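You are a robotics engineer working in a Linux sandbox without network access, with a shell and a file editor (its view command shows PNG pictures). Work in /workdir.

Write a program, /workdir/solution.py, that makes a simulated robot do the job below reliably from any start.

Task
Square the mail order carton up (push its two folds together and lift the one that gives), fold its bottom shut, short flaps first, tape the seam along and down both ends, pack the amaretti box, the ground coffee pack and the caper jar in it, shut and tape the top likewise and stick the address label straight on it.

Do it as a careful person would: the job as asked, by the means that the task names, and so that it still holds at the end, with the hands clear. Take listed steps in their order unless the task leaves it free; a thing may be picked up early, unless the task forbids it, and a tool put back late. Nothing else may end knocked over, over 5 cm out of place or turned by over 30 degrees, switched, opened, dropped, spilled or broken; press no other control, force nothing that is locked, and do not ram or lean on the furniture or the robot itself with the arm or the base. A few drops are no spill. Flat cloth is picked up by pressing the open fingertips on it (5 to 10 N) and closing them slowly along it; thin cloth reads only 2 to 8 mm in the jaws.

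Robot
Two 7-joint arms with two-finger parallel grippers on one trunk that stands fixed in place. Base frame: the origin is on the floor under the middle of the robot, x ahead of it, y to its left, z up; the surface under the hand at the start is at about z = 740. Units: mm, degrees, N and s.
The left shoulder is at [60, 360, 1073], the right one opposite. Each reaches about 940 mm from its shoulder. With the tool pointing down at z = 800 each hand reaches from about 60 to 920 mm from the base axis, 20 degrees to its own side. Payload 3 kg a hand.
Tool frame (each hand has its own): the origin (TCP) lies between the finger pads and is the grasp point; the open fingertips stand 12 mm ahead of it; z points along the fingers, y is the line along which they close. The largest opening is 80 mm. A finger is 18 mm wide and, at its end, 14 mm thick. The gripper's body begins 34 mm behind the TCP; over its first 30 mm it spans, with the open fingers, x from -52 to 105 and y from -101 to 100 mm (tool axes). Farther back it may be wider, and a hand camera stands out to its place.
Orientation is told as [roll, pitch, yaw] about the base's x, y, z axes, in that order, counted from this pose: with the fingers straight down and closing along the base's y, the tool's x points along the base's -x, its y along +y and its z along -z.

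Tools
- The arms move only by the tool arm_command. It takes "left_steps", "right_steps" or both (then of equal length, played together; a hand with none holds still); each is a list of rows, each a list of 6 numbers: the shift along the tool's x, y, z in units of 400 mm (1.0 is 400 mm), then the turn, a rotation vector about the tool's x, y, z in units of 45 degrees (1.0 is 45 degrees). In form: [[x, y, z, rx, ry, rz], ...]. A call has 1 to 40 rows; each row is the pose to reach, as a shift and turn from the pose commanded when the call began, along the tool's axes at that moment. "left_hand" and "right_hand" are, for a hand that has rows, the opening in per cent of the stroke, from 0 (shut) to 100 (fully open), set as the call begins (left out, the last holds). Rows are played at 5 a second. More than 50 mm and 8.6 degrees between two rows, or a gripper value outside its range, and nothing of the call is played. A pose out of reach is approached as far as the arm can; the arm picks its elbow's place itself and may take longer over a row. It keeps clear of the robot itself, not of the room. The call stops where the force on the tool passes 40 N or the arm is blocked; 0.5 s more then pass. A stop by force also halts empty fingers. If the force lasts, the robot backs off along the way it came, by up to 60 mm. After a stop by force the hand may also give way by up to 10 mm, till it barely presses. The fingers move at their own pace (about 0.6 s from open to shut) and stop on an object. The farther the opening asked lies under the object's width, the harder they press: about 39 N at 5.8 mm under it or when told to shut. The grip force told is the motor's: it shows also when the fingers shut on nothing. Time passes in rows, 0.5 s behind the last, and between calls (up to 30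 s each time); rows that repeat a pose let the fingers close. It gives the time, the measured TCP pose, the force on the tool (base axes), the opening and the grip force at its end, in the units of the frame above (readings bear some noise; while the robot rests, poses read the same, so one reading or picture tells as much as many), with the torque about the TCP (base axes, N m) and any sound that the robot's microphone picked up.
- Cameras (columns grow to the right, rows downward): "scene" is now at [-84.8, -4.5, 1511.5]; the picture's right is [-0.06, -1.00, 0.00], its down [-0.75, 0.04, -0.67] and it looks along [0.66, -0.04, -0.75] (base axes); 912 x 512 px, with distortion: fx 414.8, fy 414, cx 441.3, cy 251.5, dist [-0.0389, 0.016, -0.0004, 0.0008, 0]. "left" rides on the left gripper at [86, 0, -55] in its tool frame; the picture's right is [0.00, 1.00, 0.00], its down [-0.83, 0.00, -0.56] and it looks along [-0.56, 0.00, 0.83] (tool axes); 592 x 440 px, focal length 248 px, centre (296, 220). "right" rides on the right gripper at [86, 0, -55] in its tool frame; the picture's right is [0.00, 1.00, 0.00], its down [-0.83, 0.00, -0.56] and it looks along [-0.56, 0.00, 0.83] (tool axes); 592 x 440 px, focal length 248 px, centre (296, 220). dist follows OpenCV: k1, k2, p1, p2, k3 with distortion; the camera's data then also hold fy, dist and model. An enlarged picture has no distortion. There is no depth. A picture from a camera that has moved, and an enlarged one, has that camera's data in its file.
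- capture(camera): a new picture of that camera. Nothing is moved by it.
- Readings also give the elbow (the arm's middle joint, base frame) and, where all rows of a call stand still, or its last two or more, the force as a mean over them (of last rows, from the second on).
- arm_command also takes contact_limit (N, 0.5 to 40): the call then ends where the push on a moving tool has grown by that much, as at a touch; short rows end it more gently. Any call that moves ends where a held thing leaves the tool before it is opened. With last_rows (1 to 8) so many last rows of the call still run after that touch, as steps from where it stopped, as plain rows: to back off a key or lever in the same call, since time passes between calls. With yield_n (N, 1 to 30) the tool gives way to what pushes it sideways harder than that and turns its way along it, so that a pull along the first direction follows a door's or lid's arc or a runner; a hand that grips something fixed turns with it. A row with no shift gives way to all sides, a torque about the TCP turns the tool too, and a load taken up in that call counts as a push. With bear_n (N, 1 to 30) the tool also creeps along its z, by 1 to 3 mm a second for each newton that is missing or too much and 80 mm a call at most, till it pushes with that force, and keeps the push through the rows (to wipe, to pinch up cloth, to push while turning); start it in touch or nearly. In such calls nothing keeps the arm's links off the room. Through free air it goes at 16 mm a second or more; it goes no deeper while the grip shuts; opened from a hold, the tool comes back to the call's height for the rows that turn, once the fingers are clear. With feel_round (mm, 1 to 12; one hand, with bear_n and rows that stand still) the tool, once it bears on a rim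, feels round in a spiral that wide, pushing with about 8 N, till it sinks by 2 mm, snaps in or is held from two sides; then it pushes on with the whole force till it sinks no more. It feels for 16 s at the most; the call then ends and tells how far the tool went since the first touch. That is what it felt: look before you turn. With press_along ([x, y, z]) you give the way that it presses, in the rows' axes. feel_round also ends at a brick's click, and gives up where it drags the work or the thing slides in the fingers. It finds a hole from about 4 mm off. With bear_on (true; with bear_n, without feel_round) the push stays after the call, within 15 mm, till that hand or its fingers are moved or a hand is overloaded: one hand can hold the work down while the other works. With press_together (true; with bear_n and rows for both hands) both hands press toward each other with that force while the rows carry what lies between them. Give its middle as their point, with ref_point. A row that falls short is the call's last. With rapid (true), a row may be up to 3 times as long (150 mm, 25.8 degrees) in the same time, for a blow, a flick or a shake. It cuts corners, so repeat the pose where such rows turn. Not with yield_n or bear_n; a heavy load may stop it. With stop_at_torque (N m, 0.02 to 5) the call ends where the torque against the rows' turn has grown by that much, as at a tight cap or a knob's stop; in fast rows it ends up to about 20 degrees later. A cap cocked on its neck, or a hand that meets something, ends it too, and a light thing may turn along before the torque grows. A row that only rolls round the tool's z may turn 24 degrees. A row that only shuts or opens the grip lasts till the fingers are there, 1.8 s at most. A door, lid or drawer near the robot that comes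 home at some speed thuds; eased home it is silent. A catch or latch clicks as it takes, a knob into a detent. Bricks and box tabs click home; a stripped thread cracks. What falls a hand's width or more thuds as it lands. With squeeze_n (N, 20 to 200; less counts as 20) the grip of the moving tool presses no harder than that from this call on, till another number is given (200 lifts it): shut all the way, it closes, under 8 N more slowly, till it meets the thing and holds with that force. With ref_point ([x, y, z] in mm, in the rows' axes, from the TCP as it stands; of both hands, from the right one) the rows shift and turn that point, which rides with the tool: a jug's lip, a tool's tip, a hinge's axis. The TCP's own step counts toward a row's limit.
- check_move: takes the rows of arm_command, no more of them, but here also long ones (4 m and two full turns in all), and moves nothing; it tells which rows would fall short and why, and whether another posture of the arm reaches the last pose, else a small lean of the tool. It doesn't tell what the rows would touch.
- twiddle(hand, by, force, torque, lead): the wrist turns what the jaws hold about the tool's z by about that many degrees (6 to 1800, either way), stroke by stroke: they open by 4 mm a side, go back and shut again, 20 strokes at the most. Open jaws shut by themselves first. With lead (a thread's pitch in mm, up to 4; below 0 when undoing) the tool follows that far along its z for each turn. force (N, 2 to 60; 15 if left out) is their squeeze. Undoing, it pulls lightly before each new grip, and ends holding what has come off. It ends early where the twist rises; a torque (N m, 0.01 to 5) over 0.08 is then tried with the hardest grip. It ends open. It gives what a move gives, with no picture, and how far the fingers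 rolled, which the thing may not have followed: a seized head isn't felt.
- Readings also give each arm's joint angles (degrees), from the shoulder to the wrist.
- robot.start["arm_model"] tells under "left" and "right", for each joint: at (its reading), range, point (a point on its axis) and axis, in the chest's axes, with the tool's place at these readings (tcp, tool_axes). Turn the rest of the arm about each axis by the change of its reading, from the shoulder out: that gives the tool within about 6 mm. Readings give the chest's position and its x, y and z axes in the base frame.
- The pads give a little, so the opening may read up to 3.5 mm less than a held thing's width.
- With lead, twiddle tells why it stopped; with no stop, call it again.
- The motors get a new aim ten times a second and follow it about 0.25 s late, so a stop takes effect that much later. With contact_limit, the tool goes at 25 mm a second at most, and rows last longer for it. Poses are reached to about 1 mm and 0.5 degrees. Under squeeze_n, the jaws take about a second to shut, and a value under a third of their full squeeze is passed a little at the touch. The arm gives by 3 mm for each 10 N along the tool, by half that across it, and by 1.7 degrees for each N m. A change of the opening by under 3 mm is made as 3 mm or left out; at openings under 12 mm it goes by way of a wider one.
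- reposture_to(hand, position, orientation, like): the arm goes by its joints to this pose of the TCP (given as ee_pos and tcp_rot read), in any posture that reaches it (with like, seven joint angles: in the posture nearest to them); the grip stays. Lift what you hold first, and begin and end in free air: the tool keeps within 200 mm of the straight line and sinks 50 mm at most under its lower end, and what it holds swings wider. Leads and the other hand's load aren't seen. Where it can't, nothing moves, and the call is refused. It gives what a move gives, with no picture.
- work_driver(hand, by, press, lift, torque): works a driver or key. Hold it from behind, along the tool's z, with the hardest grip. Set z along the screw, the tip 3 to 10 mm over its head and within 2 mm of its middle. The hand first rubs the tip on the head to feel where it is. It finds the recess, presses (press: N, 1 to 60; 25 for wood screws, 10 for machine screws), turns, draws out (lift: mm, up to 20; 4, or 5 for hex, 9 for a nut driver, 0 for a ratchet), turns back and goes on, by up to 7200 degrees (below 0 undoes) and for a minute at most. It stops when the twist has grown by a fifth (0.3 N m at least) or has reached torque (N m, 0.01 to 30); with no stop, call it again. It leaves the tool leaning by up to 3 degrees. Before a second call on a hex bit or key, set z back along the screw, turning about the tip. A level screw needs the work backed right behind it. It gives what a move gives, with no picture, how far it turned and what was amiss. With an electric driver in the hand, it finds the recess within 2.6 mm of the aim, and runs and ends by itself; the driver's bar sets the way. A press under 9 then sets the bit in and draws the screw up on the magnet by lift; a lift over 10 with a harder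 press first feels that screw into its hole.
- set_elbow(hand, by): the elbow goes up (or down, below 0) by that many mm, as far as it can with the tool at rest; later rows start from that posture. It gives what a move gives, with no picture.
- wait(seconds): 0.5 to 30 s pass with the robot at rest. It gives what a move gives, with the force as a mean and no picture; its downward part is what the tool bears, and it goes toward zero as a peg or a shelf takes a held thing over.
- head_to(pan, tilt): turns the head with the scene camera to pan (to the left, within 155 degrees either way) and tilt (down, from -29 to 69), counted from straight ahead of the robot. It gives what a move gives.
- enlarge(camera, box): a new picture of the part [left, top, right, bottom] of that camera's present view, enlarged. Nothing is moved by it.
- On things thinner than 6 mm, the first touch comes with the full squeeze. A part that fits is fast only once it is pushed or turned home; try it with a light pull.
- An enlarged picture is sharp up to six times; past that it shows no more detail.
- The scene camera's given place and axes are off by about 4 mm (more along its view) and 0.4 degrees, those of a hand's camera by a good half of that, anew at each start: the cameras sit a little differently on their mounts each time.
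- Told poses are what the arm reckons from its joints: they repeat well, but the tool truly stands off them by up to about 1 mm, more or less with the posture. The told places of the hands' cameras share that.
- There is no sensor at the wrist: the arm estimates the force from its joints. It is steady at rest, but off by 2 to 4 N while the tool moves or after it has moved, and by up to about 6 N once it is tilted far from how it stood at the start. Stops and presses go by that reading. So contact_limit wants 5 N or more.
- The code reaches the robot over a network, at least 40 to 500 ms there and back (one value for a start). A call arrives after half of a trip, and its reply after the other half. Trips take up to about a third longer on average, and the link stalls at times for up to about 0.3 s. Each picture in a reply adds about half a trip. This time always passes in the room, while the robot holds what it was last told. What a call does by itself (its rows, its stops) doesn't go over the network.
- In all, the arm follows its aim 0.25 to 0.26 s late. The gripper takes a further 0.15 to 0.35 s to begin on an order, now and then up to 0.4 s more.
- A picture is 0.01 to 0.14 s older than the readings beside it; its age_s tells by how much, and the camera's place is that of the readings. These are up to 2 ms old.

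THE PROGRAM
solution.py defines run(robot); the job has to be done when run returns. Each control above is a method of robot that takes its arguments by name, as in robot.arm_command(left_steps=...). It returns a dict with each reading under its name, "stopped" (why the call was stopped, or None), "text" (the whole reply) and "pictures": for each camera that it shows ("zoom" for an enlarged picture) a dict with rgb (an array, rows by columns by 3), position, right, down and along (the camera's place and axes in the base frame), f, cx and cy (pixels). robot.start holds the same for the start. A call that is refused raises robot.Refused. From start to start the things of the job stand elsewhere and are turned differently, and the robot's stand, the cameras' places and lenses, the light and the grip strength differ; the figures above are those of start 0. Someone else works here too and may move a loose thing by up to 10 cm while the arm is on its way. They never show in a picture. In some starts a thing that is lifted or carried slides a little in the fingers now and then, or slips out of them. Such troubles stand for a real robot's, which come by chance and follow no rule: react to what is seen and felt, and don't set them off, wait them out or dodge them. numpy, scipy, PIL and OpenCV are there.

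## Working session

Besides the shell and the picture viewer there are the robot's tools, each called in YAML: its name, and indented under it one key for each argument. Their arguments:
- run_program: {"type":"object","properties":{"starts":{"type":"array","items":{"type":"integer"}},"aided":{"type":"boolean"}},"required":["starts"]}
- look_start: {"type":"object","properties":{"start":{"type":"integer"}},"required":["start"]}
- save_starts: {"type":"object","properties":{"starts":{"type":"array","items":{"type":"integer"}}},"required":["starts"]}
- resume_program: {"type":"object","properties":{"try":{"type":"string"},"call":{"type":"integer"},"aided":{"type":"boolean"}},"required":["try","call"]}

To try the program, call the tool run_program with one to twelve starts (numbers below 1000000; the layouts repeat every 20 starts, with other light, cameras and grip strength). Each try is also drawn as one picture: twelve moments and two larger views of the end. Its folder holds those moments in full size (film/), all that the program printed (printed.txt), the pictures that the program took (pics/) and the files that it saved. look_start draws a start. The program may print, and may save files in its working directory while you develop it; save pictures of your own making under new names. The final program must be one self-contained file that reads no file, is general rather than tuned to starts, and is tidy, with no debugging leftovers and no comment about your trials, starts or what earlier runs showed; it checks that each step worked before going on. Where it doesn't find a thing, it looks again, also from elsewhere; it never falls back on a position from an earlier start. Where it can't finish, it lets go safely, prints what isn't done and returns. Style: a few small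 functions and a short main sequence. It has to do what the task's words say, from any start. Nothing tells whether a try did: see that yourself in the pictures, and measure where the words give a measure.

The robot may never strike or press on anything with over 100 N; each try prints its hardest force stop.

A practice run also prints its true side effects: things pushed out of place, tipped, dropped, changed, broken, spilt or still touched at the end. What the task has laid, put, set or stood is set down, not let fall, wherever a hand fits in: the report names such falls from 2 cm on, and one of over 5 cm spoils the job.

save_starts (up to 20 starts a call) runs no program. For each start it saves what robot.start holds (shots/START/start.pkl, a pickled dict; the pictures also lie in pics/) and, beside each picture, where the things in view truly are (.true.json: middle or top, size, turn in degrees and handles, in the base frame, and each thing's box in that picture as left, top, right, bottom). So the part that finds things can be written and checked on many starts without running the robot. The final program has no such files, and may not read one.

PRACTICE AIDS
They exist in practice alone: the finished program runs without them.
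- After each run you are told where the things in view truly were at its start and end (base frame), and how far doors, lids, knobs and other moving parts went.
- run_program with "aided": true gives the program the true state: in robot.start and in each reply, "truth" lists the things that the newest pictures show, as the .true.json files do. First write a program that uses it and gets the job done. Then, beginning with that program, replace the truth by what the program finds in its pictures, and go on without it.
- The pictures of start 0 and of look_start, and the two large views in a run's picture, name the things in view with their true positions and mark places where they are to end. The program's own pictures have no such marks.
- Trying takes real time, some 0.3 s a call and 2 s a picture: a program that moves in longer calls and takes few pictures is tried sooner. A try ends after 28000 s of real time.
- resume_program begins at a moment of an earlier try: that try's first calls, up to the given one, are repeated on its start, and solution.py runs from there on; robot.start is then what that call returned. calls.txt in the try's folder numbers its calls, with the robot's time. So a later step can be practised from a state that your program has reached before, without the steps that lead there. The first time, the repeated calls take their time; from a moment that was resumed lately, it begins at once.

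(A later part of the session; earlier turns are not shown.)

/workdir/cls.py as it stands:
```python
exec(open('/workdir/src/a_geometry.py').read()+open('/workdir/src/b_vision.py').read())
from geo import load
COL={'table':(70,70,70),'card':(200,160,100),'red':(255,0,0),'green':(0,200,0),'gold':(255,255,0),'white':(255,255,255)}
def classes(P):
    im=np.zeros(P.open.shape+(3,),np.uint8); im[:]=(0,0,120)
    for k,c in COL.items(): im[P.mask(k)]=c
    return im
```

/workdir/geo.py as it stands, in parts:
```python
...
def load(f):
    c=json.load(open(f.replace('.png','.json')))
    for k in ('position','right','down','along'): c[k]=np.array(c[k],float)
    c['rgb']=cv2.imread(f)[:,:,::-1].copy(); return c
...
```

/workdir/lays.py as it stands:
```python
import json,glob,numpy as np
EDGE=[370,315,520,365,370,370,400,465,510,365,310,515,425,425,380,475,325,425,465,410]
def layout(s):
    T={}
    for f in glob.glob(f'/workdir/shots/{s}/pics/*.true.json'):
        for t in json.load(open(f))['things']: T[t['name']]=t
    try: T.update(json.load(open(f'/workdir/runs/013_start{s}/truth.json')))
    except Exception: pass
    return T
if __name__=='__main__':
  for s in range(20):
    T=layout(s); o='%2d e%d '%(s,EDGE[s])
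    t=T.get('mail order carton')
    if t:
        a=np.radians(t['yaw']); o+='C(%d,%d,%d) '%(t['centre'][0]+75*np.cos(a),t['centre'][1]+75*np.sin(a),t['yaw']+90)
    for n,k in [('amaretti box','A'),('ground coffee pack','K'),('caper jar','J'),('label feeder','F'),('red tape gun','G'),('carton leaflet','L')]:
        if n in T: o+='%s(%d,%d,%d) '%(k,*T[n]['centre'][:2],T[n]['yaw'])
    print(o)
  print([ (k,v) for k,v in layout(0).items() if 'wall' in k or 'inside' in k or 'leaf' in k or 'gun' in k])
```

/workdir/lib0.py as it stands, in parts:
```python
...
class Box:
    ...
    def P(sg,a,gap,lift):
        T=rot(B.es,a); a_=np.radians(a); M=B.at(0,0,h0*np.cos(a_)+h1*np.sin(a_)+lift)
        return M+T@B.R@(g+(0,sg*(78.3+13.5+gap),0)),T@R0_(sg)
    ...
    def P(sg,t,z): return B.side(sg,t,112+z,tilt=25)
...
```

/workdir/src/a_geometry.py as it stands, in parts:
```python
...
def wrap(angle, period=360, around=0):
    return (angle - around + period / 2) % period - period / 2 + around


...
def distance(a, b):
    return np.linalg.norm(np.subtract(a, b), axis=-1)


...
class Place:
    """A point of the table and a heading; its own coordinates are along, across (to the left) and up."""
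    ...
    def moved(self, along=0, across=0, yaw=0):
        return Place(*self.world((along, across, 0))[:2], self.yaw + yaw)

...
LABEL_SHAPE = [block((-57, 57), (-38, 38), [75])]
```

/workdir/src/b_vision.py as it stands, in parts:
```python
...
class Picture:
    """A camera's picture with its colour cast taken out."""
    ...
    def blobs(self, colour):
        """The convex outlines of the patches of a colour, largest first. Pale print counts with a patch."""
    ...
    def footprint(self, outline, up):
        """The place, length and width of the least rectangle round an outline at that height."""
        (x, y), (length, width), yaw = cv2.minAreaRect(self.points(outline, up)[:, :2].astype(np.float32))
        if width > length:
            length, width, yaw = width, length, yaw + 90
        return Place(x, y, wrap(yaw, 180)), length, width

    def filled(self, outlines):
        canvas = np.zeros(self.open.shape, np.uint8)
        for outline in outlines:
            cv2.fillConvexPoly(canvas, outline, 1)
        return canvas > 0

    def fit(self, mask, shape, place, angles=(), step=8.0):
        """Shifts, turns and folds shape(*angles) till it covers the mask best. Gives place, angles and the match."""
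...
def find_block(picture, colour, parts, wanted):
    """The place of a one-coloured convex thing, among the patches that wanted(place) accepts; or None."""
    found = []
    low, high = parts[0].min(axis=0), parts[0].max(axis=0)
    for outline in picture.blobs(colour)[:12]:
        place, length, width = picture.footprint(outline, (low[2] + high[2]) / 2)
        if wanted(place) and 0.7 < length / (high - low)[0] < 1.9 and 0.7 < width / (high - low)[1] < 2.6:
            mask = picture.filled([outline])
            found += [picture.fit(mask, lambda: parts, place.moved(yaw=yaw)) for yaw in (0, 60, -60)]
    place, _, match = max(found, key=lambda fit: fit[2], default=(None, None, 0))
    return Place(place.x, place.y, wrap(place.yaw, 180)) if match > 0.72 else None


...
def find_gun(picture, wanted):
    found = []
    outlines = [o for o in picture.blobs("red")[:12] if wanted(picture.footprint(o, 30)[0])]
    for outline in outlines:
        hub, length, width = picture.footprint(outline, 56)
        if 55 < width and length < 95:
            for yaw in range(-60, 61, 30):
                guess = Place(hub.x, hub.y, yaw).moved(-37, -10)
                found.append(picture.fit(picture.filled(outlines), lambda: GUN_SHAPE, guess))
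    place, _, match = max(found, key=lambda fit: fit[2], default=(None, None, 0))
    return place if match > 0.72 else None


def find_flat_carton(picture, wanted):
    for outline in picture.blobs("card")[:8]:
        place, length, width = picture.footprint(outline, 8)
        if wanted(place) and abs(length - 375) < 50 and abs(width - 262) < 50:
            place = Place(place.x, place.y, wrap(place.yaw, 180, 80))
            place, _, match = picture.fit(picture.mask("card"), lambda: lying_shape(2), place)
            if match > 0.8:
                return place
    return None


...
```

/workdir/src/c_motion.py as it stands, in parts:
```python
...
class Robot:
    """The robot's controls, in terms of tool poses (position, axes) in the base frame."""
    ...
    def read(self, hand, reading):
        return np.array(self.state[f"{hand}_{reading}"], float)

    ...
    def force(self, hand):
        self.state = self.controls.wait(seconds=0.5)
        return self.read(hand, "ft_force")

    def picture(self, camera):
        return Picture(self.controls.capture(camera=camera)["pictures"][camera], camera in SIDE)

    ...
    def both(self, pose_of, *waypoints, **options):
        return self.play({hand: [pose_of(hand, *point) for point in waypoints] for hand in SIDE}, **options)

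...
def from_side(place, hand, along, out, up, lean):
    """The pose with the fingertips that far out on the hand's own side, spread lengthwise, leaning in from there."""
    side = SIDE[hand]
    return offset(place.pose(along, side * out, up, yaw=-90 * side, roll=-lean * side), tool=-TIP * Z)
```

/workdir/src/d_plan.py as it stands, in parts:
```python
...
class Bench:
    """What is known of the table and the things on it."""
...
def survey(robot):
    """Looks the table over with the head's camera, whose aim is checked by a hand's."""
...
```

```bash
        bench.carton = box.moved(0, -shift)


def peel_label(robot, bench):
    def finder(picture):
        return find_label(picture, within(bench.label, 200))
    bench.label = search(finder, "label", robot, LEFT, Place(bench.label.x - 40, bench.label.y), 280)
    robot.rest(LEFT)

    def pinch(along, up):
        return bench.label.pose(along, 0, up, yaw=90, pitch=-55)

    robot.move(RIGHT, bench.carton.pose(-60, -60, 320, yaw=90), pinch(-125, 260), pinch(-115, 150), grip=30)
    robot.move(RIGHT, pinch(-85, 95), step=15)
    robot.move(RIGHT, pinch(-55, 77), step=4)
    robot.move(RIGHT, pinch(-52, 85), step=3, grip=16)
    robot.move(RIGHT, pinch(-47, 93), step=3)
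    robot.grip(0, RIGHT, squeeze_n=20)
    robot.move(RIGHT, pinch(-65, 100), pinch(-85, 125), pinch(-85, 160), step=5)
    robot.move(RIGHT, pinch(-85, 250), step=15)


def stick_label(robot, bench):
    """Lays the label lengthwise on the right half of the top, from its far end, and presses it on."""
    sight_carton(robot, bench, closed_shape, [], 190)
    robot.rest(RIGHT)
    clear_the_feeder(robot, bench)
    sight_carton(robot, bench, closed_shape, [], 190)
    robot.rest(RIGHT)
    box, top = bench.carton, WALL + 2
    peel_label(robot, bench)

    def held(along, up):
        return box.pose(along - 6, -36, top + up, yaw=90, pitch=-40)

    def press(along):
        robot.move(LEFT, from_side(box, LEFT, along, -31, top + 25, 35), step=20)
        robot.move(LEFT, from_side(box, LEFT, along, -31, top + 2, 35), step=3)

    robot.move(RIGHT, held(0, 135), step=25)
    robot.move(RIGHT, held(0, 100), held(-5, 88), held(-15, 75), held(-25, 58), held(-33, 42), held(-39, 28), step=4)
    robot.move(LEFT, from_side(box, LEFT, 45, 180, 260, 35), from_side(box, LEFT, 45, 60, 190, 35), grip=0)
    press(40)
    robot.grip(16, RIGHT)
    robot.move(RIGHT, held(-55, 26), step=3)
    robot.move(RIGHT, held(-85, 50), step=8)
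    robot.move(RIGHT, held(-130, 150), step=25)
    robot.rest(RIGHT)
    for along in (0, -40):
        robot.shift(LEFT, 25 * Z, step=8)
        press(along)
    robot.shift(LEFT, 25 * Z, step=8)
    robot.rest(LEFT)
    sight_carton(robot, bench, closed_shape, [], 190)
    robot.rest(RIGHT)


STEPS = (make_room, open_carton, stand_carton_up, square_carton, turn_carton_to_spot, fold_bottom, tape_bottom,
         turn_over, splay_top, pack_goods, fold_top, tape_top, stick_label)
E
cat > tplan.py <<'E'
import time
exec(''.join(open(f'/workdir/src/{f}.py').read() for f in ('a_geometry','b_vision','c_motion','d_plan','e_steps')))
from lays import *
def bench_of(s):
    T=layout(s); P=lambda n,d=0: Place(*T[n]['centre'][:2],T[n]['yaw']+d)
    c=P('mail order carton').moved(75,0,180) if 'mail order carton' in T else Place(572,-210,33)
    leaf=P('carton leaflet').world(block(np.arange(-210,211,20),[-96],[0])) if 'carton leaflet' in T else block([EDGE[s]+400],range(-500,0,20),[740])
    g=P('red tape gun') if 'red tape gun' in T else Place(c.x+60,c.y-370,10)
    return Bench(EDGE[s],EDGE[s]*0+400 if s!=1 else 318,leaf,c,g,P('address label',90),{n:Place(*P(n).xy,wrap(P(n).yaw,180)) for n in GOODS})
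if __name__=='__main__':
  for s in range(20):
    t0=time.time(); b=bench_of(s); b.spot=choose_spot(b); f=choose_flat_place(b)
    fixed=np.concatenate([b.feeder_points(),b.gun_points(),b.leaflet])
    zones=opening_zones(b.carton,f); gaps=[int(gap(fixed,*z)) for z in zones]
    zones+=[(b.carton,(-188,188),(-134,134))]+[(place,(-190,190),(-125,125)) for place in between(f,b.spot.moved(yaw=90),4)]
    o=''; un=list(GOODS)
    while w:=[n for n in un if min(gap(good_points(n,b.goods[n]),*z) for z in zones)<6 or choose_grasp(b,n,True)[1]<6]:
        n=max(w,key=lambda n:choose_grasp(b,n,False)[1]); g,r=choose_grasp(b,n,False); p=choose_parking(b,n,zones)
        o+=' %s r%d s%d->(%d,%d,%d)'%(n[0],r,distance(g.xy,b.goods[n].xy),p.x,p.y,p.yaw); b.goods[n]=p; un.remove(n)
    print(s,'spot',b.spot.xy,'flat (%d,%d,%d)->(%d,%d,%d)'%(b.carton.x,b.carton.y,b.carton.yaw,f.x,f.y,f.yaw),min(gaps[:4]),min(gaps[4:]),'reach',int(spare_reach(f,205,0)),int(spare_reach(f,0,0)),o,[int(choose_grasp(b,n,True)[1]) for n in GOODS],'%.1fs'%(time.time()-t0))
E
python3 tplan.py
```

```text
0 f   4 l 470 C     (seen)    | -0.3  2.4 -0.2 |  3.3  3.2  1.9 | -1.9  1.4 -0.4 |L  5.3  1.5  1.5 |G  0.7  1.2  2.6 [ 852 -428] 863.0 0.5s
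1 f   3 l 318 C -9.6  4.9  0.8 | -9.6  2.6 -1.8 | -8.0  2.1  3.4 |-20.3  5.6  0.3 |L-10.7  3.1  0.4 |G-12.9 14.2  3.2 [ 776 -460] 792.0 0.5s
2 f  -6 l 510 C -4.2  5.4  1.3 | -8.7 -0.0 -0.9 | -3.1  2.3 -0.6 |-16.9 -5.7 -0.2 |L   MISSING     |G   MISSING     [ 932 -204] None 0.4s
3 f   1 l 418 C -6.0  4.2  0.1 | -5.6  3.4  1.3 | -4.9  2.7  2.4 |-10.7 -0.1 -0.2 |L -7.9  2.1 -0.6 |G -9.4  9.8  1.6 [ 848 -108] 858.0 0.5s
4 f   0 l 426 C -0.2  8.5  0.8 | -1.8  8.4 -0.3 | -0.2  7.3 -4.0 | -6.1  6.9 -0.1 |L -2.8  8.6  0.0 |G -2.4 12.5  3.8 [780 -12] 866.0 0.5s
5 f   8 l 526 C  6.3  5.0  0.0 |  6.9  8.0 -0.6 |  6.7  6.0  1.4 |  4.4  6.0  0.3 |L 11.2  7.9  1.7 |G  8.3  1.3  1.0 [780 -12] 777.0 0.5s
6 f  -2 l 422 C-25.0 17.7  0.4 |-21.6 13.6 -1.1 |-22.4  7.4  2.8 |-31.3  6.1  0.1 |L-30.5 10.3  0.4 |G-29.5 25.5  1.5 [ 748 -156] 780.0 0.5s
7 f   9 l 422 C  2.8  7.4  0.6 |  3.5  6.2 -0.3 |  2.0  7.8 -2.1 | -3.0  5.4 -0.3 |L  1.9  7.0 -1.1 |G   MISSING     [824 -28] 921.0 0.4s
8 f   0 l 412 C -5.7  0.7  0.7 | -7.7 -1.5  0.1 | -9.8 -2.6  0.3 |-12.1 -4.1  0.1 |L   MISSING     |G -4.2  3.5  3.1 [1016  -12] None 0.4s
9 f   5 l 466 C -3.8 -0.6  0.2 | -3.8 -0.9 -1.6 |  0.3  1.0 -0.9 | -5.8 -1.8 -0.4 |L   MISSING     |G -3.3  1.9  3.3 [ 844 -412] 843.0 0.5s
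0 |  0.9 -3.6 -1.7 | -0.8 -2.9 -0.9 |   MISSING     |L -1.0 -0.1  1.4 |G  0.3 -1.5  0.3 |C     (seen)   
1 | -3.1  0.7 -0.8 | -2.4 -0.4 -0.7 |   MISSING     |L -2.3  0.3 -0.1 |G -2.1  2.4  1.4 |C  2.1  1.0 -0.2
2 |  1.0  2.1 -0.2 |  0.4  0.5  0.5 | -1.1 -4.9  0.2 |L   MISSING     |G   MISSING     |C -0.7 -4.0  0.8
3 |   MISSING     |  0.2  1.6  0.2 | -0.6  0.5  0.1 |L -1.3  2.1  0.4 |G  2.5  8.0  4.9 |C -1.9  0.6 -0.7
4 |  3.9 -0.4  0.2 |  3.5  0.5  0.6 |  1.6 -2.9 -0.4 |L  1.6 -0.1  0.2 |G  0.3  0.9  0.8 |C  1.4  1.6  0.1
5 | -4.4  1.5 -0.3 |   MISSING     | -3.6  1.7  0.2 |L -4.8  1.8  0.5 |G -2.6 -0.2 -0.7 |C -1.5  0.1  0.1
6 | -2.5 -4.0  1.6 | -1.6 -3.4 -0.2 | -4.7 -4.6 -0.2 |L   MISSING     |G  1.0  7.8  5.2 |C -2.3 -0.7  0.1
7 | -0.9 -0.8  0.1 |  0.8 -0.5 -0.4 |   MISSING     |L   MISSING     |G  3.5 -5.0 -0.6 |C  0.6 -1.0  0.1
8 |  1.5 -0.4  3.5 | -0.9 -1.2  0.3 | -0.9 -0.9 -0.2 |L   MISSING     |G   MISSING     |C -4.3  0.5  0.7
9 |   MISSING     |   MISSING     |  1.6  0.6 -0.1 |L  1.3  1.8  0.2 |G -0.1 -0.6  0.2 |C -0.8  1.2 -0.3
0 spot [535 -80] flat (572,-210,33)->(545,-240,90) 39 15 reach 149 3  a r54 s0->(580,250,0) g r47 s0->(730,220,0) [86, 56, 26] 1.4s
1 spot [ 520 -225] flat (551,-433,113)->(545,-285,100) 48 15 reach 143 -32  g r79 s0->(640,220,0) a r3 s36->(430,100,0) [81, 54, 22] 1.4s
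2 spot [ 625 -100] flat (672,-243,71)->(620,-210,90) 38 44 reach 106 -24  a r13 s0->(760,310,0) g r19 s23->(640,160,0) [23, 16, 24] 1.2s
3 spot [ 535 -200] flat (560,-202,113)->(560,-202,113) 27 57 reach 212 22  a r14 s36->(490,220,0) g r30 s0->(760,280,0) [89, 61, 30] 1.4s
4 spot [ 515 -230] flat (610,-268,109)->(530,-270,80) 13 0 reach 112 -11  g r22 s0->(730,220,0) [34, 82, 15] 1.0s
5 spot [ 545 -185] flat (562,-160,60)->(545,-90,100) 16 15 reach 261 113  g r63 s0->(460,190,-90) c r42 s0->(550,190,0) [45, 7, 17] 1.3s
6 spot [ 545 -185] flat (596,-286,73)->(545,-225,90) 15 46 reach 158 15  a r118 s0->(610,100,-90) [34, 33, 27] 1.0s
7 spot [ 570 -160] flat (624,-275,75)->(575,-270,90) 17 18 reach 107 -38  a r59 s0->(580,220,0) g r24 s0->(640,100,-90) [31, 56, 58] 1.3s
8 spot [ 615 -115] flat (663,-272,95)->(620,-210,90) 92 60 reach 106 -24  a r55 s0->(790,310,0) [46, 21, 62] 0.9s
9 spot [ 545 -185] flat (560,-210,90)->(560,-210,90) 98 32 reach 155 16  a r85 s0->(460,100,0) [40, 60, 20] 1.0s
10 spot [ 535 -200] flat (498,-106,96)->(530,-90,110) 4 18 reach 299 124  a r67 s0->(430,280,0) c r48 s0->(670,310,0) [87, 24, 43] 1.3s
11 spot [ 620 -105] flat (732,-413,64)->(620,-210,90) 23 114 reach 106 -24  a r41 s0->(700,160,-90) c r25 s0->(760,310,0) g r93 s0->(640,310,0) [68, 49, 29] 1.5s
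12 spot [ 545 -185] flat (715,-290,81)->(545,-195,110) 12 17 reach 224 37  a r109 s0->(640,100,0) g r58 s0->(670,250,0) [41, 67, 53] 1.3s
13 spot [ 545 -185] flat (726,-211,85)->(530,-210,100) 9 34 reach 205 36  g r18 s0->(700,280,0) a r15 s6->(520,310,0) [56, 65, 49] 1.4s
14 spot [ 540 -195] flat (612,-246,98)->(545,-240,90) 29 20 reach 149 3  a r27 s0->(700,250,0) g r11 s36->(490,100,-90) [43, 34, 22] 1.4s
15 spot [ 580 -155] flat (635,-303,79)->(575,-210,90) 18 48 reach 143 6  c r17 s0->(760,280,0) [50, 60, 57] 0.9s
16 spot [ 545 -185] flat (535,-258,86)->(535,-258,86) 42 35 reach 133 -5  c r34 s0->(430,280,0) [43, 10, 57] 1.0s
17 spot [ 515 -230] flat (589,-297,109)->(530,-270,60) 5 4 reach 45 -11  a r16 s35->(760,250,0) [88, 49, 25] 1.0s
18 spot [ 570 -160] flat (610,-284,88)->(575,-210,90) 16 43 reach 143 6  a r89 s0->(580,190,0) g r22 s0->(640,310,0) [37, 37, 42] 1.3s
19 spot [ 540 -195] flat (554,-284,77)->(545,-255,90) 17 18 reach 139 -8  a r68 s0->(670,190,0) g r57 s0->(520,130,0) [73, 24, 35] 1.4s
```

```bash
cd /workdir && ls src && sed -i 's/return min(room, 12) - 0.01 \* spot.y/return min(room, 12) - 0.04 * spot.y/' src/d_plan.py && python3 - <<'E'
exec(open('/workdir/cls.py').read())
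from lays import *
for s in range(10):
    T=layout(s); P=Picture(load(f'runs/013_start{s}/pics/003_scene.png'),False)
    t=T['address label']; out='%d L'%s
    for o in P.blobs('white')[:30]:
        p,l,w=P.footprint(o,75)
        if distance(p.xy,t['centre'][:2])<60: out+=' %d %.0fx%.0f m%.2f'%([id(k) for k in []].__len__(),l,w,max(P.fit(P.filled([o]),lambda:LABEL_SHAPE,p.moved(yaw=y))[2] for y in (0,60,-60)))
    rank=[i for i,o in enumerate(P.blobs('white')) if distance(P.footprint(o,75)[0].xy,t['centre'][:2])<60]
    t=T['red tape gun']; out+=' rank %s G'%rank
    for i,o in enumerate(P.blobs('red')):
        p,l,w=P.footprint(o,56)
        if distance(p.xy,t['centre'][:2])<150: out+=' [%d %.0fx%.0f]'%(i,l,w)
    print(out)
E
```

```text
a_geometry.py
b_vision.py
c_motion.py
d_plan.py
e_steps.py
0 L 0 115x79 m0.96 rank [9] G [1 141x63] [2 65x60]
1 L 0 116x78 m0.98 rank [10] G [1 130x77] [2 62x59]
2 L 0 115x76 m0.97 rank [12] G [1 153x44] [3 59x53]
3 L 0 118x78 m0.95 rank [8] G [1 157x49] [2 64x58]
4 L 0 116x78 m0.96 rank [10] G [1 132x66] [2 66x57]
5 L 0 120x80 m0.95 rank [10] G [1 148x47] [2 65x65]
6 L 0 115x78 m0.98 rank [9] G [1 149x52] [2 65x56]
7 L 0 117x78 m0.96 rank [11] G [1 151x56] [2 62x53]
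8 L 0 117x78 m0.97 rank [14] G [1 147x57] [2 65x60]
9 L 0 117x78 m0.97 rank [13] G [1 148x56] [2 63x56]
```

```bash
cd /workdir && sed -i 's/picture.blobs(colour)\[:12\]/picture.blobs(colour)/; s/picture.blobs("red")\[:12\]/picture.blobs("red")/; s/if 55 < width and length < 95/if 42 < width and length < 95/; s/picture.blobs("card")\[:8\]/picture.blobs("card")/' src/b_vision.py
cat > src/f_main.py <<'E'


def run(controls):
    robot = Robot(controls)
    bench = survey(robot)
    for step in STEPS:
        step(robot, bench)
E
cat > dev.py <<'E'


# ================================================================ development overlay
import json as _json, pickle as _pickle, time as _time, traceback as _tb
np.set_printoptions(precision=1, suppress=True, linewidth=200)
_log = open('log.txt', 'w')
def _p(*a): print(*a, file=_log, flush=True)
class _Spy:
    def __init__(s, c):
        s.c = c; s.start = c.start; s.n = 0; s.T = {}; s.pics = {}; s.Refused = c.Refused; s.note(c.start); s.n = CALL0; s.last = c.start
    def note(s, r):
        s.n += 1
        if r.get('pictures'):
            s.now = {t['name'].replace('mail order carton ', ''): t for t in r.get('truth') or []}
            s.T.update(s.now); s.pics[s.n] = s.now
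        return r
    def __getattr__(s, name):
        def call(**kw):
            r = s.note(getattr(s.c, name)(**kw))
            if name in ('arm_command', 'wait'):
                s.last = r
                hs = [h for h in SIDE if h + '_steps' in kw] or list(SIDE)
                fr = [f for f in _tb.extract_stack()[:-1] if f.name not in ('play', 'move', 'shift', 'both', 'grip', 'force', 'roll', 'push', '_play')][-1]
                _p('[%d] %s:%d t=%.0f' % (s.n, fr.name, fr.lineno, r['clock']), ' | '.join('%s p%s r%s F%s T%s o%.1f' % (h[0], np.array(r[h + '_ee_pos']), np.array(r[h + '_tcp_rot']).round().astype(int), np.array(r[h + '_ft_force']), (100 * np.array(r[h + '_ft_torque'])).round().astype(int), r[h + '_opening']) for h in hs), r['text'].split('clock:')[0].strip()[:200])
            elif name in ('capture', 'enlarge'): _p('[%d] picture %s' % (s.n, kw['camera']), s.carton(s.now))
            return r
        return call
    def carton(s, T):
        o = ['%s=%d' % (''.join(w[0] for w in n.split()), t['now']) for n, t in sorted(T.items()) if 'now' in t]
        if 'left wall' in T and 'right wall' in T:
            a, b = (np.array(T[k]['centre']) for k in ('left wall', 'right wall')); d = a - b
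            o.append('C%s yaw %.1f' % ((a + b) / 2, wrap(np.degrees(np.arctan2(d[1], d[0])), 180, 45)))
        elif 'inside' in T: o.append('I%s %s' % (T['inside']['top'], T['inside']['yaw']))
        return ' '.join(o)
_fit = Picture.fit
_search = search
def search(finder, what, robot, hand, near, up):
    found = _search(finder, what, robot, hand, near, up)
    t = robot.controls.now.get({'label': 'address label', 'tape gun': 'red tape gun', 'flat carton': 'mail order carton'}.get(what, what))
    p = found[0] if isinstance(found, tuple) else found
    e = ''
    if t:
        q = Place(*t['centre'][:2], t['yaw']).moved(75 * (what == 'flat carton')); e = 'err %.1f %.1f %.1f' % (p.x - q.x, p.y - q.y, wrap(p.yaw - q.yaw, 90))
    _p('   saw %s (%.1f %.1f %.1f)' % (what, p.x, p.y, p.yaw), found[1] if isinstance(found, tuple) else '', e, 'match %.2f' % Picture.last_match)
    return found
def _fit2(s, *a, **k):
    r = _fit(s, *a, **k); Picture.last_match = r[2]; return r
Picture.fit = _fit2
def run(controls):
    spy = _Spy(controls); robot = Robot(spy); t0 = _time.time(); names = [s.__name__ for s in STEPS]; name = 'survey'
    try:
        if FROM:
            d = _pickle.load(open('/workdir/runs/%s/after_%s.pkl' % (FROM[0], FROM[1]), 'rb'))
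            P = lambda v: Place(*v) if isinstance(v, tuple) else {k: P(x) for k, x in v.items()} if isinstance(v, dict) else v
            bench = Bench(**{k: P(v) for k, v in d.items()})
        else: bench = survey(robot)
        for step in STEPS[names.index(FROM[1]) + 1 if FROM else 0:]:
            name = step.__name__; _p('==', name)
            DO(step, robot, bench)
            U = lambda v: (v.x, v.y, v.yaw) if isinstance(v, Place) else {k: U(x) for k, x in v.items()} if isinstance(v, dict) else v
            _pickle.dump({k: U(v) for k, v in vars(bench).items()}, open('after_%s.pkl' % name, 'wb'))
            _p('-- done', name, 'at call', spy.n)
            if name == UNTIL: break
        print('reached', name, 'call', spy.n)
    except Exception as e:
        _p(_tb.format_exc()); print('FAILED in', name, 'call', spy.n, repr(e)[:200])
        try: robot.picture('scene')
        except Exception: pass
    _json.dump(spy.pics, open('truth.json', 'w'))
    print('clock', spy.last['clock'], 'real %.0f s' % (_time.time() - t0))
def DO(step, robot, bench): step(robot, bench)
E
cat > mk.sh <<'E'
#!/bin/bash
# mk.sh [until] [from_run after_step]: builds solution.py with the dev overlay
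cd /workdir; cat src/[a-f]_*.py > main.py; cat main.py dev.py > solution.py
echo "UNTIL='${1:-}'" >> solution.py
if [ -n "$2" ]; then C=$(grep -- "-- done $3 at" runs/$2/log.txt | awk '{print $NF}'); echo "FROM=('$2','$3'); CALL0=$C" >> solution.py; echo "resume $2 call $C"; else echo "FROM=None; CALL0=0" >> solution.py; fi
[ -f extra.py ] && cat extra.py >> solution.py
python3 -m py_compile solution.py
E
chmod +x mk.sh; ./mk.sh
```

```text
(no output)
```

run_program:
  starts: [9]
  aided: true

```text
start 9: the program ran to its end; ended at 58 s after 29 calls; force stops 1, the hardest at 47 N; side effects: none; picture: runs/045_start9/film.png
truly, at the start (base frame, mm): mail order carton middle [560.0, -135.0, 742.0], turned -90.0 degrees; amaretti box middle [468.0, 77.0, 765.0], turned 88.0 degrees; mail order carton inside top [510.0, -135.0, 818.0], turned -90.0 degrees; ground coffee pack middle [444.0, 243.0, 762.0], turned -133.0 degrees; caper jar middle [576.0, 191.0, 770.0], turned 104.0 degrees; address label middle [665.0, 150.0, 815.0], turned -90.0 degrees; label feeder middle [691.0, 150.0, 777.0], turned -90.0 degrees; mail order carton back bottom flap middle [466.0, -285.0, 751.0], turned to 0.0 degrees (shut 90.0, open 0.0); mail order carton back wall middle [560.0, -285.0, 751.0], turned to 178.0 degrees (shut 90.0, open 0.0); mail order carton front bottom flap middle [466.0, -135.0, 742.0], turned to 0.0 degrees (shut 90.0, open 0.0); mail order carton left bottom flap middle [470.0, -100.0, 748.0], turned to 0.0 degrees (shut 90.0, open 0.0); mail order carton left wall middle [560.0, -100.0, 748.0], turned to 2.0 degrees (shut 90.0, open 0.0); mail order carton back top flap middle [654.0, -285.0, 751.0], turned to 0.0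 degrees (shut 90.0, open 0.0); mail order carton front top flap middle [654.0, -135.0, 742.0], turned to 0.0 degrees (shut 90.0, open 0.0); mail order carton left top flap middle [650.0, -100.0, 748.0], turned to 0.0 degrees (shut 90.0, open 0.0)
truly, at the end (base frame, mm): mail order carton middle [561.0, -124.0, 742.0], turned -90.0 degrees; amaretti box middle [609.0, 340.0, 765.0], turned -180.0 degrees; mail order carton inside top [511.0, -124.0, 819.0], turned -90.0 degrees; ground coffee pack middle [444.0, 243.0, 762.0], turned -133.0 degrees; caper jar middle [576.0, 191.0, 770.0], turned 104.0 degrees; address label middle [665.0, 150.0, 815.0], turned -90.0 degrees; mail order carton left wall middle [561.0, -89.0, 748.0], turned to 2.0 degrees (shut 90.0, open 0.0); mail order carton left top flap middle [651.0, -90.0, 748.0], turned to 0.2 degrees (shut 90.0, open 0.0); mail order carton left bottom flap middle [471.0, -89.0, 748.0], turned to -0.0 degrees (shut 90.0, open 0.0); mail order carton right wall middle [559.0, -310.0, 744.0], turned to 2.0 degrees (shut 90.0, open 0.0); mail order carton back wall middle [559.0, -274.0, 751.0], turned to 178.0 degrees (shut 90.0, open 0.0); mail order carton front top flap middle [654.0, -125.0, 742.0], turned to -0.0 degrees (shut 90.0, open 0.0); mail order carton front bottom flap middle [467.0, -124.0, 742.0], turned to 0.4 degrees (shut 90.0, open 0.0); mail order carton right top flap middle [649.0, -310.0, 744.0], turned to -0.0 degrees (shut 90.0, open 0.0); mail order carton right bottom flap middle [469.0, -309.0, 745.0], turned to 0.2 degrees (shut 90.0, open 0.0); mail order carton back top flap middle [653.0, -275.0, 751.0], turned to 0.5 degrees (shut 90.0, open 0.0)
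truly, parts that move: mail order carton back bottom flap turns from 90 (shut) to 0 (open) degrees: 0 at the start, 0 to 0.1 on the way, 0.1 at the end; mail order carton back wall turns from 90 (shut) to 0 (open) degrees: 178 at the start, 178 to 178 on the way, 178 at the end; mail order carton front bottom flap turns from 90 (shut) to 0 (open) degrees: 0 at the start, 0 to 0.4 on the way, 0.4 at the end; mail order carton left bottom flap turns from 90 (shut) to 0 (open) degrees: 0 at the start, 0 to 0 on the way, -0 at the end; mail order carton left wall turns from 90 (shut) to 0 (open) degrees: 2 at the start, 2 to 2 on the way, 2 at the end; mail order carton back top flap turns from 90 (shut) to 0 (open) degrees: 0 at the start, 0 to 0.5 on the way, 0.5 at the end; mail order carton front top flap turns from 90 (shut) to 0 (open) degrees: 0 at the start, 0 to 0 on the way, -0 at the end; mail order carton left top flap turns from 90 (shut) to 0 (open) degrees: 0 at the start, 0 to 0.2 on the way, 0.2 at the end
FAILED in open_carton call 28 Trouble('the arm was stopped: stopped in row 17 (right hand): the force on the tool passed its limit at 47 N (the readings are from after the stop); the commanded pose is now the measured one')
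clock 58.2 real 52 s
```

```bash
cd /workdir && cut -c1-230 runs/045_start9/log.txt | head -45; cut -c1-200 runs/005_start9/printed.txt | head -20
```

```text
[1] rest:412 t=3 l p[ 449.1  420.3 1100.2] r[0 0 0] F[-0.3  0.2  0.5] T[ 10 -35  15] o80.1 | r p[ 450.  -560.3 1100.3] r[0 0 0] F[-1.3  0.6  0.8] T[-12   2 -19] o80.1 
[3] picture scene bbf=0 I[510.0, -135.0, 818.0] -90.0
[4] search:469 t=7 r p[ 576.  -210.4 1109.6] r[0 0 0] F[-0.1  1.7  1.4] T[-22   6 -20] o80.1 
[5] picture right bbf=0 btf=0 bw=178 fbf=0 ftf=0 lbf=0 ltf=0 lw=2 I[510.0, -135.0, 818.0] -90.0
   saw flat carton (561.1 -209.6 90.1)  err 1.1 0.4 0.1 match 0.99
== make_room
[6] rest:412 t=12 r p[ 450.9 -559.3 1100.4] r[0 0 0] F[-0.2  1.4  0.3] T[-13   5 -17] o80.1 
[7] search:469 t=14 l p[467.5  78.4 990.5] r[  0   0 -20] F[-1.2  0.5  0.3] T[ -3 -24  29] o80.1 
[8] picture left bbf=0 bw=178 fbf=0 ftf=0 lbf=0 ltf=0 lw=2 I[510.0, -135.0, 818.0] -90.0
   saw amaretti box (470.3 78.3 87.8)  err 2.3 1.3 -0.2 match 0.96
[9] pick_good:603 t=17 l p[470.2  77.5 869.1] r[  0   0 -92] F[-0.4  0.3  0.7] T[ 3  5 14] o68.1 
[10] picture left bbf=0 btf=0 bw=178 fbf=0 ftf=0 lbf=0 ltf=0 lw=2 I[510.0, -135.0, 818.0] -90.0
[11] pick_good:608 t=18 l p[470.   76.1 836.9] r[  0   0 -92] F[-0.3  0.4  0.4] T[ 12 -24  15] o68.1 
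[12] pick_good:609 t=21 l p[470.2  76.3 794.1] r[  0   0 -92] F[-0.6  0.9  1.1] T[  5 -25  14] o68.1 
[13] pick_good:610 t=24 l p[470.   76.3 794.1] r[  0   0 -92] F[-1.1  0.8  1.3] T[ -5 -20  14] o47.7 
[14] pick_good:611 t=25 l p[470.3  76.4 824.1] r[  0   0 -92] F[-0.7  0.7 -1.2] T[ -1 -22  20] o47.7 
[15] park_good:624 t=29 l p[609.9 340.4 808.7] r[0 0 0] F[-0.5 -0.2  0.9] T[  5 -18  25] o47.7 
[16] park_good:625 t=31 l p[609.7 340.1 794. ] r[0 0 0] F[-0.9  1.2  2.2] T[-12 -12  27] o47.7 
[17] let_go_of_good:616 t=33 l p[609.7 340.1 794. ] r[0 0 0] F[0.  1.3 0.8] T[-14  -6  29] o56.7 
[18] let_go_of_good:617 t=35 l p[609.7 340.  854.4] r[0 0 0] F[-1.3  0.6 -0.1] T[-12 -41   5] o56.7 
[19] park_good:628 t=36 l p[609.1 339.8 970.4] r[0 0 0] F[0.  0.5 0. ] T[ -2 -19  16] o56.7 
[20] rest:412 t=39 l p[ 450.7  420.  1099.8] r[0 0 0] F[ 0.9 -0.4  1.4] T[13 -8 24] o56.7 
[21] search:469 t=42 r p[ 581.1 -210.7 1109.8] r[0 0 0] F[-1.  -0.5  0.5] T[ -2  -4 -13] o80.1 
[22] picture right bbf=0 btf=0 bw=178 fbf=0 ftf=0 lbf=0 ltf=0 lw=2 I[510.0, -135.0, 818.0] -90.0
   saw flat carton (561.3 -209.8 90.4)  err 1.3 0.2 0.4 match 0.99
-- done make_room at call 22
== open_carton
[23] search:469 t=44 r p[ 581.2 -209.5 1110. ] r[0 0 0] F[-0.1 -1.2  0.5] T[  2   4 -14] o80.1 
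[24] picture right bbf=0 btf=0 bw=178 fbf=0 ftf=0 lbf=0 ltf=0 lw=2 I[510.0, -135.0, 818.0] -90.0
   saw flat carton (561.0 -210.0 90.1)  err 1.0 -0.0 0.1 match 0.99
[25] open_carton:690 t=50 l p[559.8  -4.  826.5] r[  0 -10 -90] F[-0.2  1.3 -0.3] T[-13 -25  27] o59.7 | r p[ 560.6 -416.1  826.5] r[  0 -10  90] F[0.4 0.5 1.1] T[-18  17  -9] o60.0 
[26] open_carton:691 t=51 l p[560.5  -3.4 771.7] r[  0 -10 -90] F[0.4 0.5 0.4] T[-8 -8 30] o59.7 | r p[ 561.1 -416.5  771.7] r[  0 -10  90] F[-0.3  0.7  0.5] T[ -6   9 -22] o60.0 
[27] open_carton:692 t=54 l p[560.1 -14.6 755. ] r[  0 -10 -90] F[0.  3.3 0.7] T[29 -2 26] o59.7 | r p[ 561.  -405.7  755.2] r[  0 -10  90] F[-2.3 -0.7  0.7] T[-22 -19  -6] o60.0 
[28] open_carton:693 t=58 l p[563.2   1.9 754.7] r[  0 -21 -90] F[ 0.1  1.8 -0.2] T[-2 -5 14] o59.7 | r p[ 562.1 -369.8  869.4] r[ 0 -9 90] F[ 0.4  1.6 -0.7] T[-12   8 -15] o60.0 
Traceback (most recent call last):
  File "solution.py", line 1149, in run
    DO(step, robot, bench)
    ~~^^^^^^^^^^^^^^^^^^^^
  File "solution.py", line 1161, in DO
    def DO(step, robot, bench): step(robot, bench)
                                ~~~~^^^^^^^^^^^^^^
  File "solution.py", line 693, in open_carton
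    robot.both(lifted, *[(angle,) for angle in range(4, 83, 3)], step=10)
    ~~~~~~~~~~^^^^^^^^^^^^^^^^^^^^^^^^^^^^^^^^^^^^^^^^^^^^^^^^^^^^^^^^^^^
  File "solution.py", line 402, in both
[ 0.  -0.2 -1. ] [ 0.   0.2 -1. ] [-0.   1.  -0.2]
[1]  t=3.8 l p[559.5  -3.3 810.3] r[  0. -10. -90.] F[0.1 0.2 1.4] o63.9 | r p[ 559.8 -416.5  810.5] r[  0. -10.  90.] F[-1.1 -0.7 -0.1] o63.9
   q [ 18.  34.  17. 116.  -2.  26. -56.] [   6.   22.  -12.  134.   31.   30. -124.]
  [3] stopped in row 5 (left hand): the force on the tool changed by as much as was asked; the commanded pose now lies on the row's line, as far along as the tool got
[3]  t=6.4 l p[559.8  -3.2 753.6] r[  0. -10. -90.] F[-0.5  1.4  1.3] o63.9 | r p[ 559.4 -415.7  762.2] r[  0. -10.  90.] F[0.3 2.5 0.2] o63.9
  [4] stopped in row 4 (right hand): the force on the tool changed by as much as was asked; the commanded pose now lies on the row's line, as far along as the tool got
[4]  t=7.9 l p[559.8  -3.5 753.8] r[  0. -10. -90.] F[-0.1  1.1  1.7] o63.9 | r p[ 558.9 -415.4  753.6] r[  0. -10.  90.] F[-1.   1.5  1.3] o63.9
[9]  t=11.4 l p[559.6 -12.9 755.6] r[  0. -10. -90.] F[0.2 0.7 0.4] o63.9 | r p[ 559.5 -407.4  755.5] r[  0. -10.  90.] F[-0.8  0.9  1.1] o63.9
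[11]  t=13.3 l p[559.6 -13.  755.6] r[  0. -10. -90.] F[0.1 0.7 0.3] o63.9 | r p[ 560.  -404.9  755.6] r[  0. -10.  90.] F[-0.7  1.   1. ] o63.9
[13]  t=15.3 l p[559.7 -12.7 755.6] r[  0. -10. -90.] F[0.3 1.9 0.2] o63.9 | r p[ 559.5 -404.   755.7] r[  0. -10.  90.] F[-0.2 -0.3  1. ] o63.9
[15]  t=17.2 l p[559.7 -11.7 755.6] r[  0. -10. -90.] F[0.3 3.6 0.1] o63.9 | r p[ 559.7 -403.   755.8] r[  0. -10.  90.] F[-0.3 -2.3  1.1] o63.9
[17]  t=19.1 l p[559.7 -11.2 755.5] r[ -0. -10. -90.] F[0.2 4.3 0.5] o63.9 | r p[ 560.  -402.1  756.2] r[  0. -10.  90.] F[-0.1 -3.3  0.8] o63.9
    bbf=0 btf=0 bw=178 fbf=0 ftf=0 lbf=0 ltf=0 lw=2 rbf=0 rtf=0 rw=2 ([560.0, -132.0, 742.0], -90.0, 0) ([510.0, -132.0, 819.0], -90.0)
[19]  t=20.5 l p[560.  -10.7 755. ] r[ -0. -10. -90.] F[0.8 4.8 0. ] o63.9 | r p[ 558.9 -400.7  775.9] r[  0. -10.  90.] F[-0.9 -3.  -1.5] o63.9
    bbf=0 btf=0 bw=178 fbf=0 ftf=0 lbf=0 ltf=0 lw=2 rbf=0 rtf=0 rw=2 ([560.0, -131.0, 747.0], -90.0, 3) ([511.0, -128.0, 824.0], -90.0)
[21]  t=22.4 l p[560.4  -7.  754.9] r[ -0. -10. -90.] F[-0.7 13.6 -0.2] o63.9 | r p[ 560.  -391.7  815.5] r[ -0. -10.  90.] F[ -2.2 -11.1  -0.7] o63.9
    bbf=0 btf=0 bw=169 fbf=0 ftf=0 lbf=0 ltf=0 lw=10 rbf=0 rtf=0 rw=10 ([561.0, -127.0, 752.0], -90.0, 5) ([511.0, -120.0, 829.0], -90.0)
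[23]  t=24.6 l p[559.6  -9.8 754.5] r[ -0. -10. -90.] F[-0.3  8.4 -1.9] o63.9 | r p[ 559.6 -358.5  858.9] r[ -0. -10.  90.] F[-1.6 -7.2  2.6] o63.9
    bbf=0 btf=0 bw=135 fbf=0 ftf=0 lbf=0 ltf=0 lw=44 rbf=0 rtf=0 rw=44 ([560.0, -132.0, 742.0], -90.0, 0) ([510.0, -132.0, 819.0], -90.0)
```

```bash
cd /workdir && cat > extra.py <<'E'
def open_carton(robot, bench):
    frame = bench.carton.moved(yaw=-90)
    robot.both(lambda h: from_side(frame, h, 0, 204, 300, 10), (), grip=60)
    robot.both(lambda h: from_side(frame, h, 0, 204, 40, 10), (), step=30)
    for ul, ll, ur, lr in [(3.7,10,3.7,10),(2.5,10,3.7,10),(2.5,10,6,10),(2.5,10,8,10),(2.5,10,9.5,10),(3.7,10,8,10),(5,10,8,10),(1.8,4,8,10),(2.5,10,4,-4),(1.8,4,4,0)]:
        def P(h, out, lift):
            return from_side(frame, h, 0, out, ul, ll) if h == LEFT else from_side(frame, h, 0, out, ur + lift, lr)
        robot.both(P, (200, 0), step=3); robot.both(P, (193, 0), step=2); o = ''
        for out, lift in ((192.5, 10), (192, 22), (191, 22), (190, 22)):
            robot.both(P, (out, lift), step=3); f = (robot.force(LEFT) - robot.read(RIGHT, 'ft_force'))[1] / 2
            if out <= 191:
                robot.controls.capture(camera='scene'); T = robot.controls.now
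                o += ' F%.1f th%.1f tip%s' % (f, T['left wall']['now'] if 'left wall' in T else -1, T.get('mail order carton', {}).get('tilt'))
                if T.get('left wall', {}).get('now', 0) > 5: break
        print((ul, ll, ur, lr), o)
        robot.both(P, (192.5, 12), (193.5, 0), (200, 0), step=3)
STEPS = (make_room, open_carton)
E
./mk.sh open_carton 045_start9 make_room
```

```text
resume 045_start9 call 22
```

resume_program:
  try: "045_start9"
  call: 22
  aided: true

```text
start 9: the program ran to its end; ended at 202 s after 132 calls; force stops 0; side effects: none; picture: runs/046_start9/film.png
truly, at the start (base frame, mm): mail order carton middle [560.0, -135.0, 742.0], turned -90.0 degrees; amaretti box middle [468.0, 77.0, 765.0], turned 88.0 degrees; mail order carton inside top [510.0, -135.0, 818.0], turned -90.0 degrees; ground coffee pack middle [444.0, 243.0, 762.0], turned -133.0 degrees; caper jar middle [576.0, 191.0, 770.0], turned 104.0 degrees; address label middle [665.0, 150.0, 815.0], turned -90.0 degrees; label feeder middle [691.0, 150.0, 777.0], turned -90.0 degrees; mail order carton back bottom flap middle [466.0, -285.0, 751.0], turned to 0.0 degrees (shut 90.0, open 0.0); mail order carton back wall middle [560.0, -285.0, 751.0], turned to 178.0 degrees (shut 90.0, open 0.0); mail order carton front bottom flap middle [466.0, -135.0, 742.0], turned to 0.0 degrees (shut 90.0, open 0.0); mail order carton left bottom flap middle [470.0, -100.0, 748.0], turned to 0.0 degrees (shut 90.0, open 0.0); mail order carton left wall middle [560.0, -100.0, 748.0], turned to 2.0 degrees (shut 90.0, open 0.0); mail order carton back top flap middle [654.0, -285.0, 751.0], turned to 0.0 degrees (shut 90.0, open 0.0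); mail order carton front top flap middle [654.0, -135.0, 742.0], turned to 0.0 degrees (shut 90.0, open 0.0); mail order carton left top flap middle [650.0, -100.0, 748.0], turned to 0.0 degrees (shut 90.0, open 0.0)
truly, at the end (base frame, mm): mail order carton middle [561.0, -135.0, 742.0], turned -90.0 degrees; amaretti box middle [609.0, 340.0, 765.0], turned -180.0 degrees; mail order carton inside top [511.0, -135.0, 818.0], turned -90.0 degrees; ground coffee pack middle [444.0, 243.0, 762.0], turned -133.0 degrees; caper jar middle [576.0, 191.0, 770.0], turned 104.0 degrees; address label middle [665.0, 150.0, 815.0], turned -90.0 degrees; mail order carton right wall middle [561.0, -320.0, 744.0], turned to 2.0 degrees (shut 90.0, open 0.0); mail order carton left wall middle [561.0, -100.0, 748.0], turned to 2.0 degrees (shut 90.0, open 0.0); mail order carton back wall middle [561.0, -285.0, 751.0], turned to 178.0 degrees (shut 90.0, open 0.0); mail order carton left bottom flap middle [471.0, -100.0, 748.0], turned to 0.1 degrees (shut 90.0, open 0.0); mail order carton right bottom flap middle [471.0, -320.0, 744.0], turned to 0.0 degrees (shut 90.0, open 0.0); mail order carton right top flap middle [651.0, -320.0, 744.0], turned to 0.0 degrees (shut 90.0, open 0.0); mail order carton left top flap middle [651.0, -100.0, 748.0], turned to 0.1 degrees (shut 90.0, open 0.0); mail order carton front bottom flap middle [467.0, -135.0, 742.0], turned to 0.0 degrees (shut 90.0, open 0.0); mail order carton back bottom flap middle [467.0, -285.0, 751.0], turned to 0.0 degrees (shut 90.0, open 0.0); mail order carton back top flap middle [655.0, -285.0, 751.0], turned to 0.0 degrees (shut 90.0, open 0.0)
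truly, parts that move: mail order carton back bottom flap turns from 90 (shut) to 0 (open) degrees: 0 at the start, 0 to 0 on the way, 0 at the end; mail order carton back wall turns from 90 (shut) to 0 (open) degrees: 178 at the start, 178 to 178 on the way, 178 at the end; mail order carton front bottom flap turns from 90 (shut) to 0 (open) degrees: 0 at the start, 0 to 0 on the way, 0 at the end; mail order carton left bottom flap turns from 90 (shut) to 0 (open) degrees: 0 at the start, 0 to 0.1 on the way, 0.1 at the end; mail order carton left wall turns from 90 (shut) to 0 (open) degrees: 2 at the start, 2 to 2 on the way, 2 at the end; mail order carton back top flap turns from 90 (shut) to 0 (open) degrees: 0 at the start, 0 to 0 on the way, 0 at the end; mail order carton front top flap turns from 90 (shut) to 0 (open) degrees: 0 at the start, 0 to 0 on the way, 0 at the end; mail order carton left top flap turns from 90 (shut) to 0 (open) degrees: 0 at the start, 0 to 0.1 on the way, 0.1 at the end
(3.7, 10, 3.7, 10)  F1.1 th2.0 tip0 F1.6 th2.0 tip0
(2.5, 10, 3.7, 10)  F0.3 th2.0 tip0 F0.6 th2.0 tip0
(2.5, 10, 6, 10)  F1.0 th2.0 tip0 F0.9 th2.0 tip0
(2.5, 10, 8, 10)  F-0.2 th2.0 tip0 F0.3 th2.0 tip0
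(2.5, 10, 9.5, 10)  F0.3 th2.0 tip0 F0.7 th2.0 tip0
(3.7, 10, 8, 10)  F0.6 th2.0 tip0 F0.4 th2.0 tip0
(5, 10, 8, 10)  F-0.8 th2.0 tip0 F-0.7 th2.0 tip0
(1.8, 4, 8, 10)  F0.2 th2.0 tip0 F0.0 th2.0 tip0
(2.5, 10, 4, -4)  F5.1 th2.0 tip3 F7.6 th2.0 tip3
(1.8, 4, 4, 0)  F6.4 th2.0 tip2 F9.1 th2.0 tip2
reached open_carton call 154
clock 201.9 real 185 s
```

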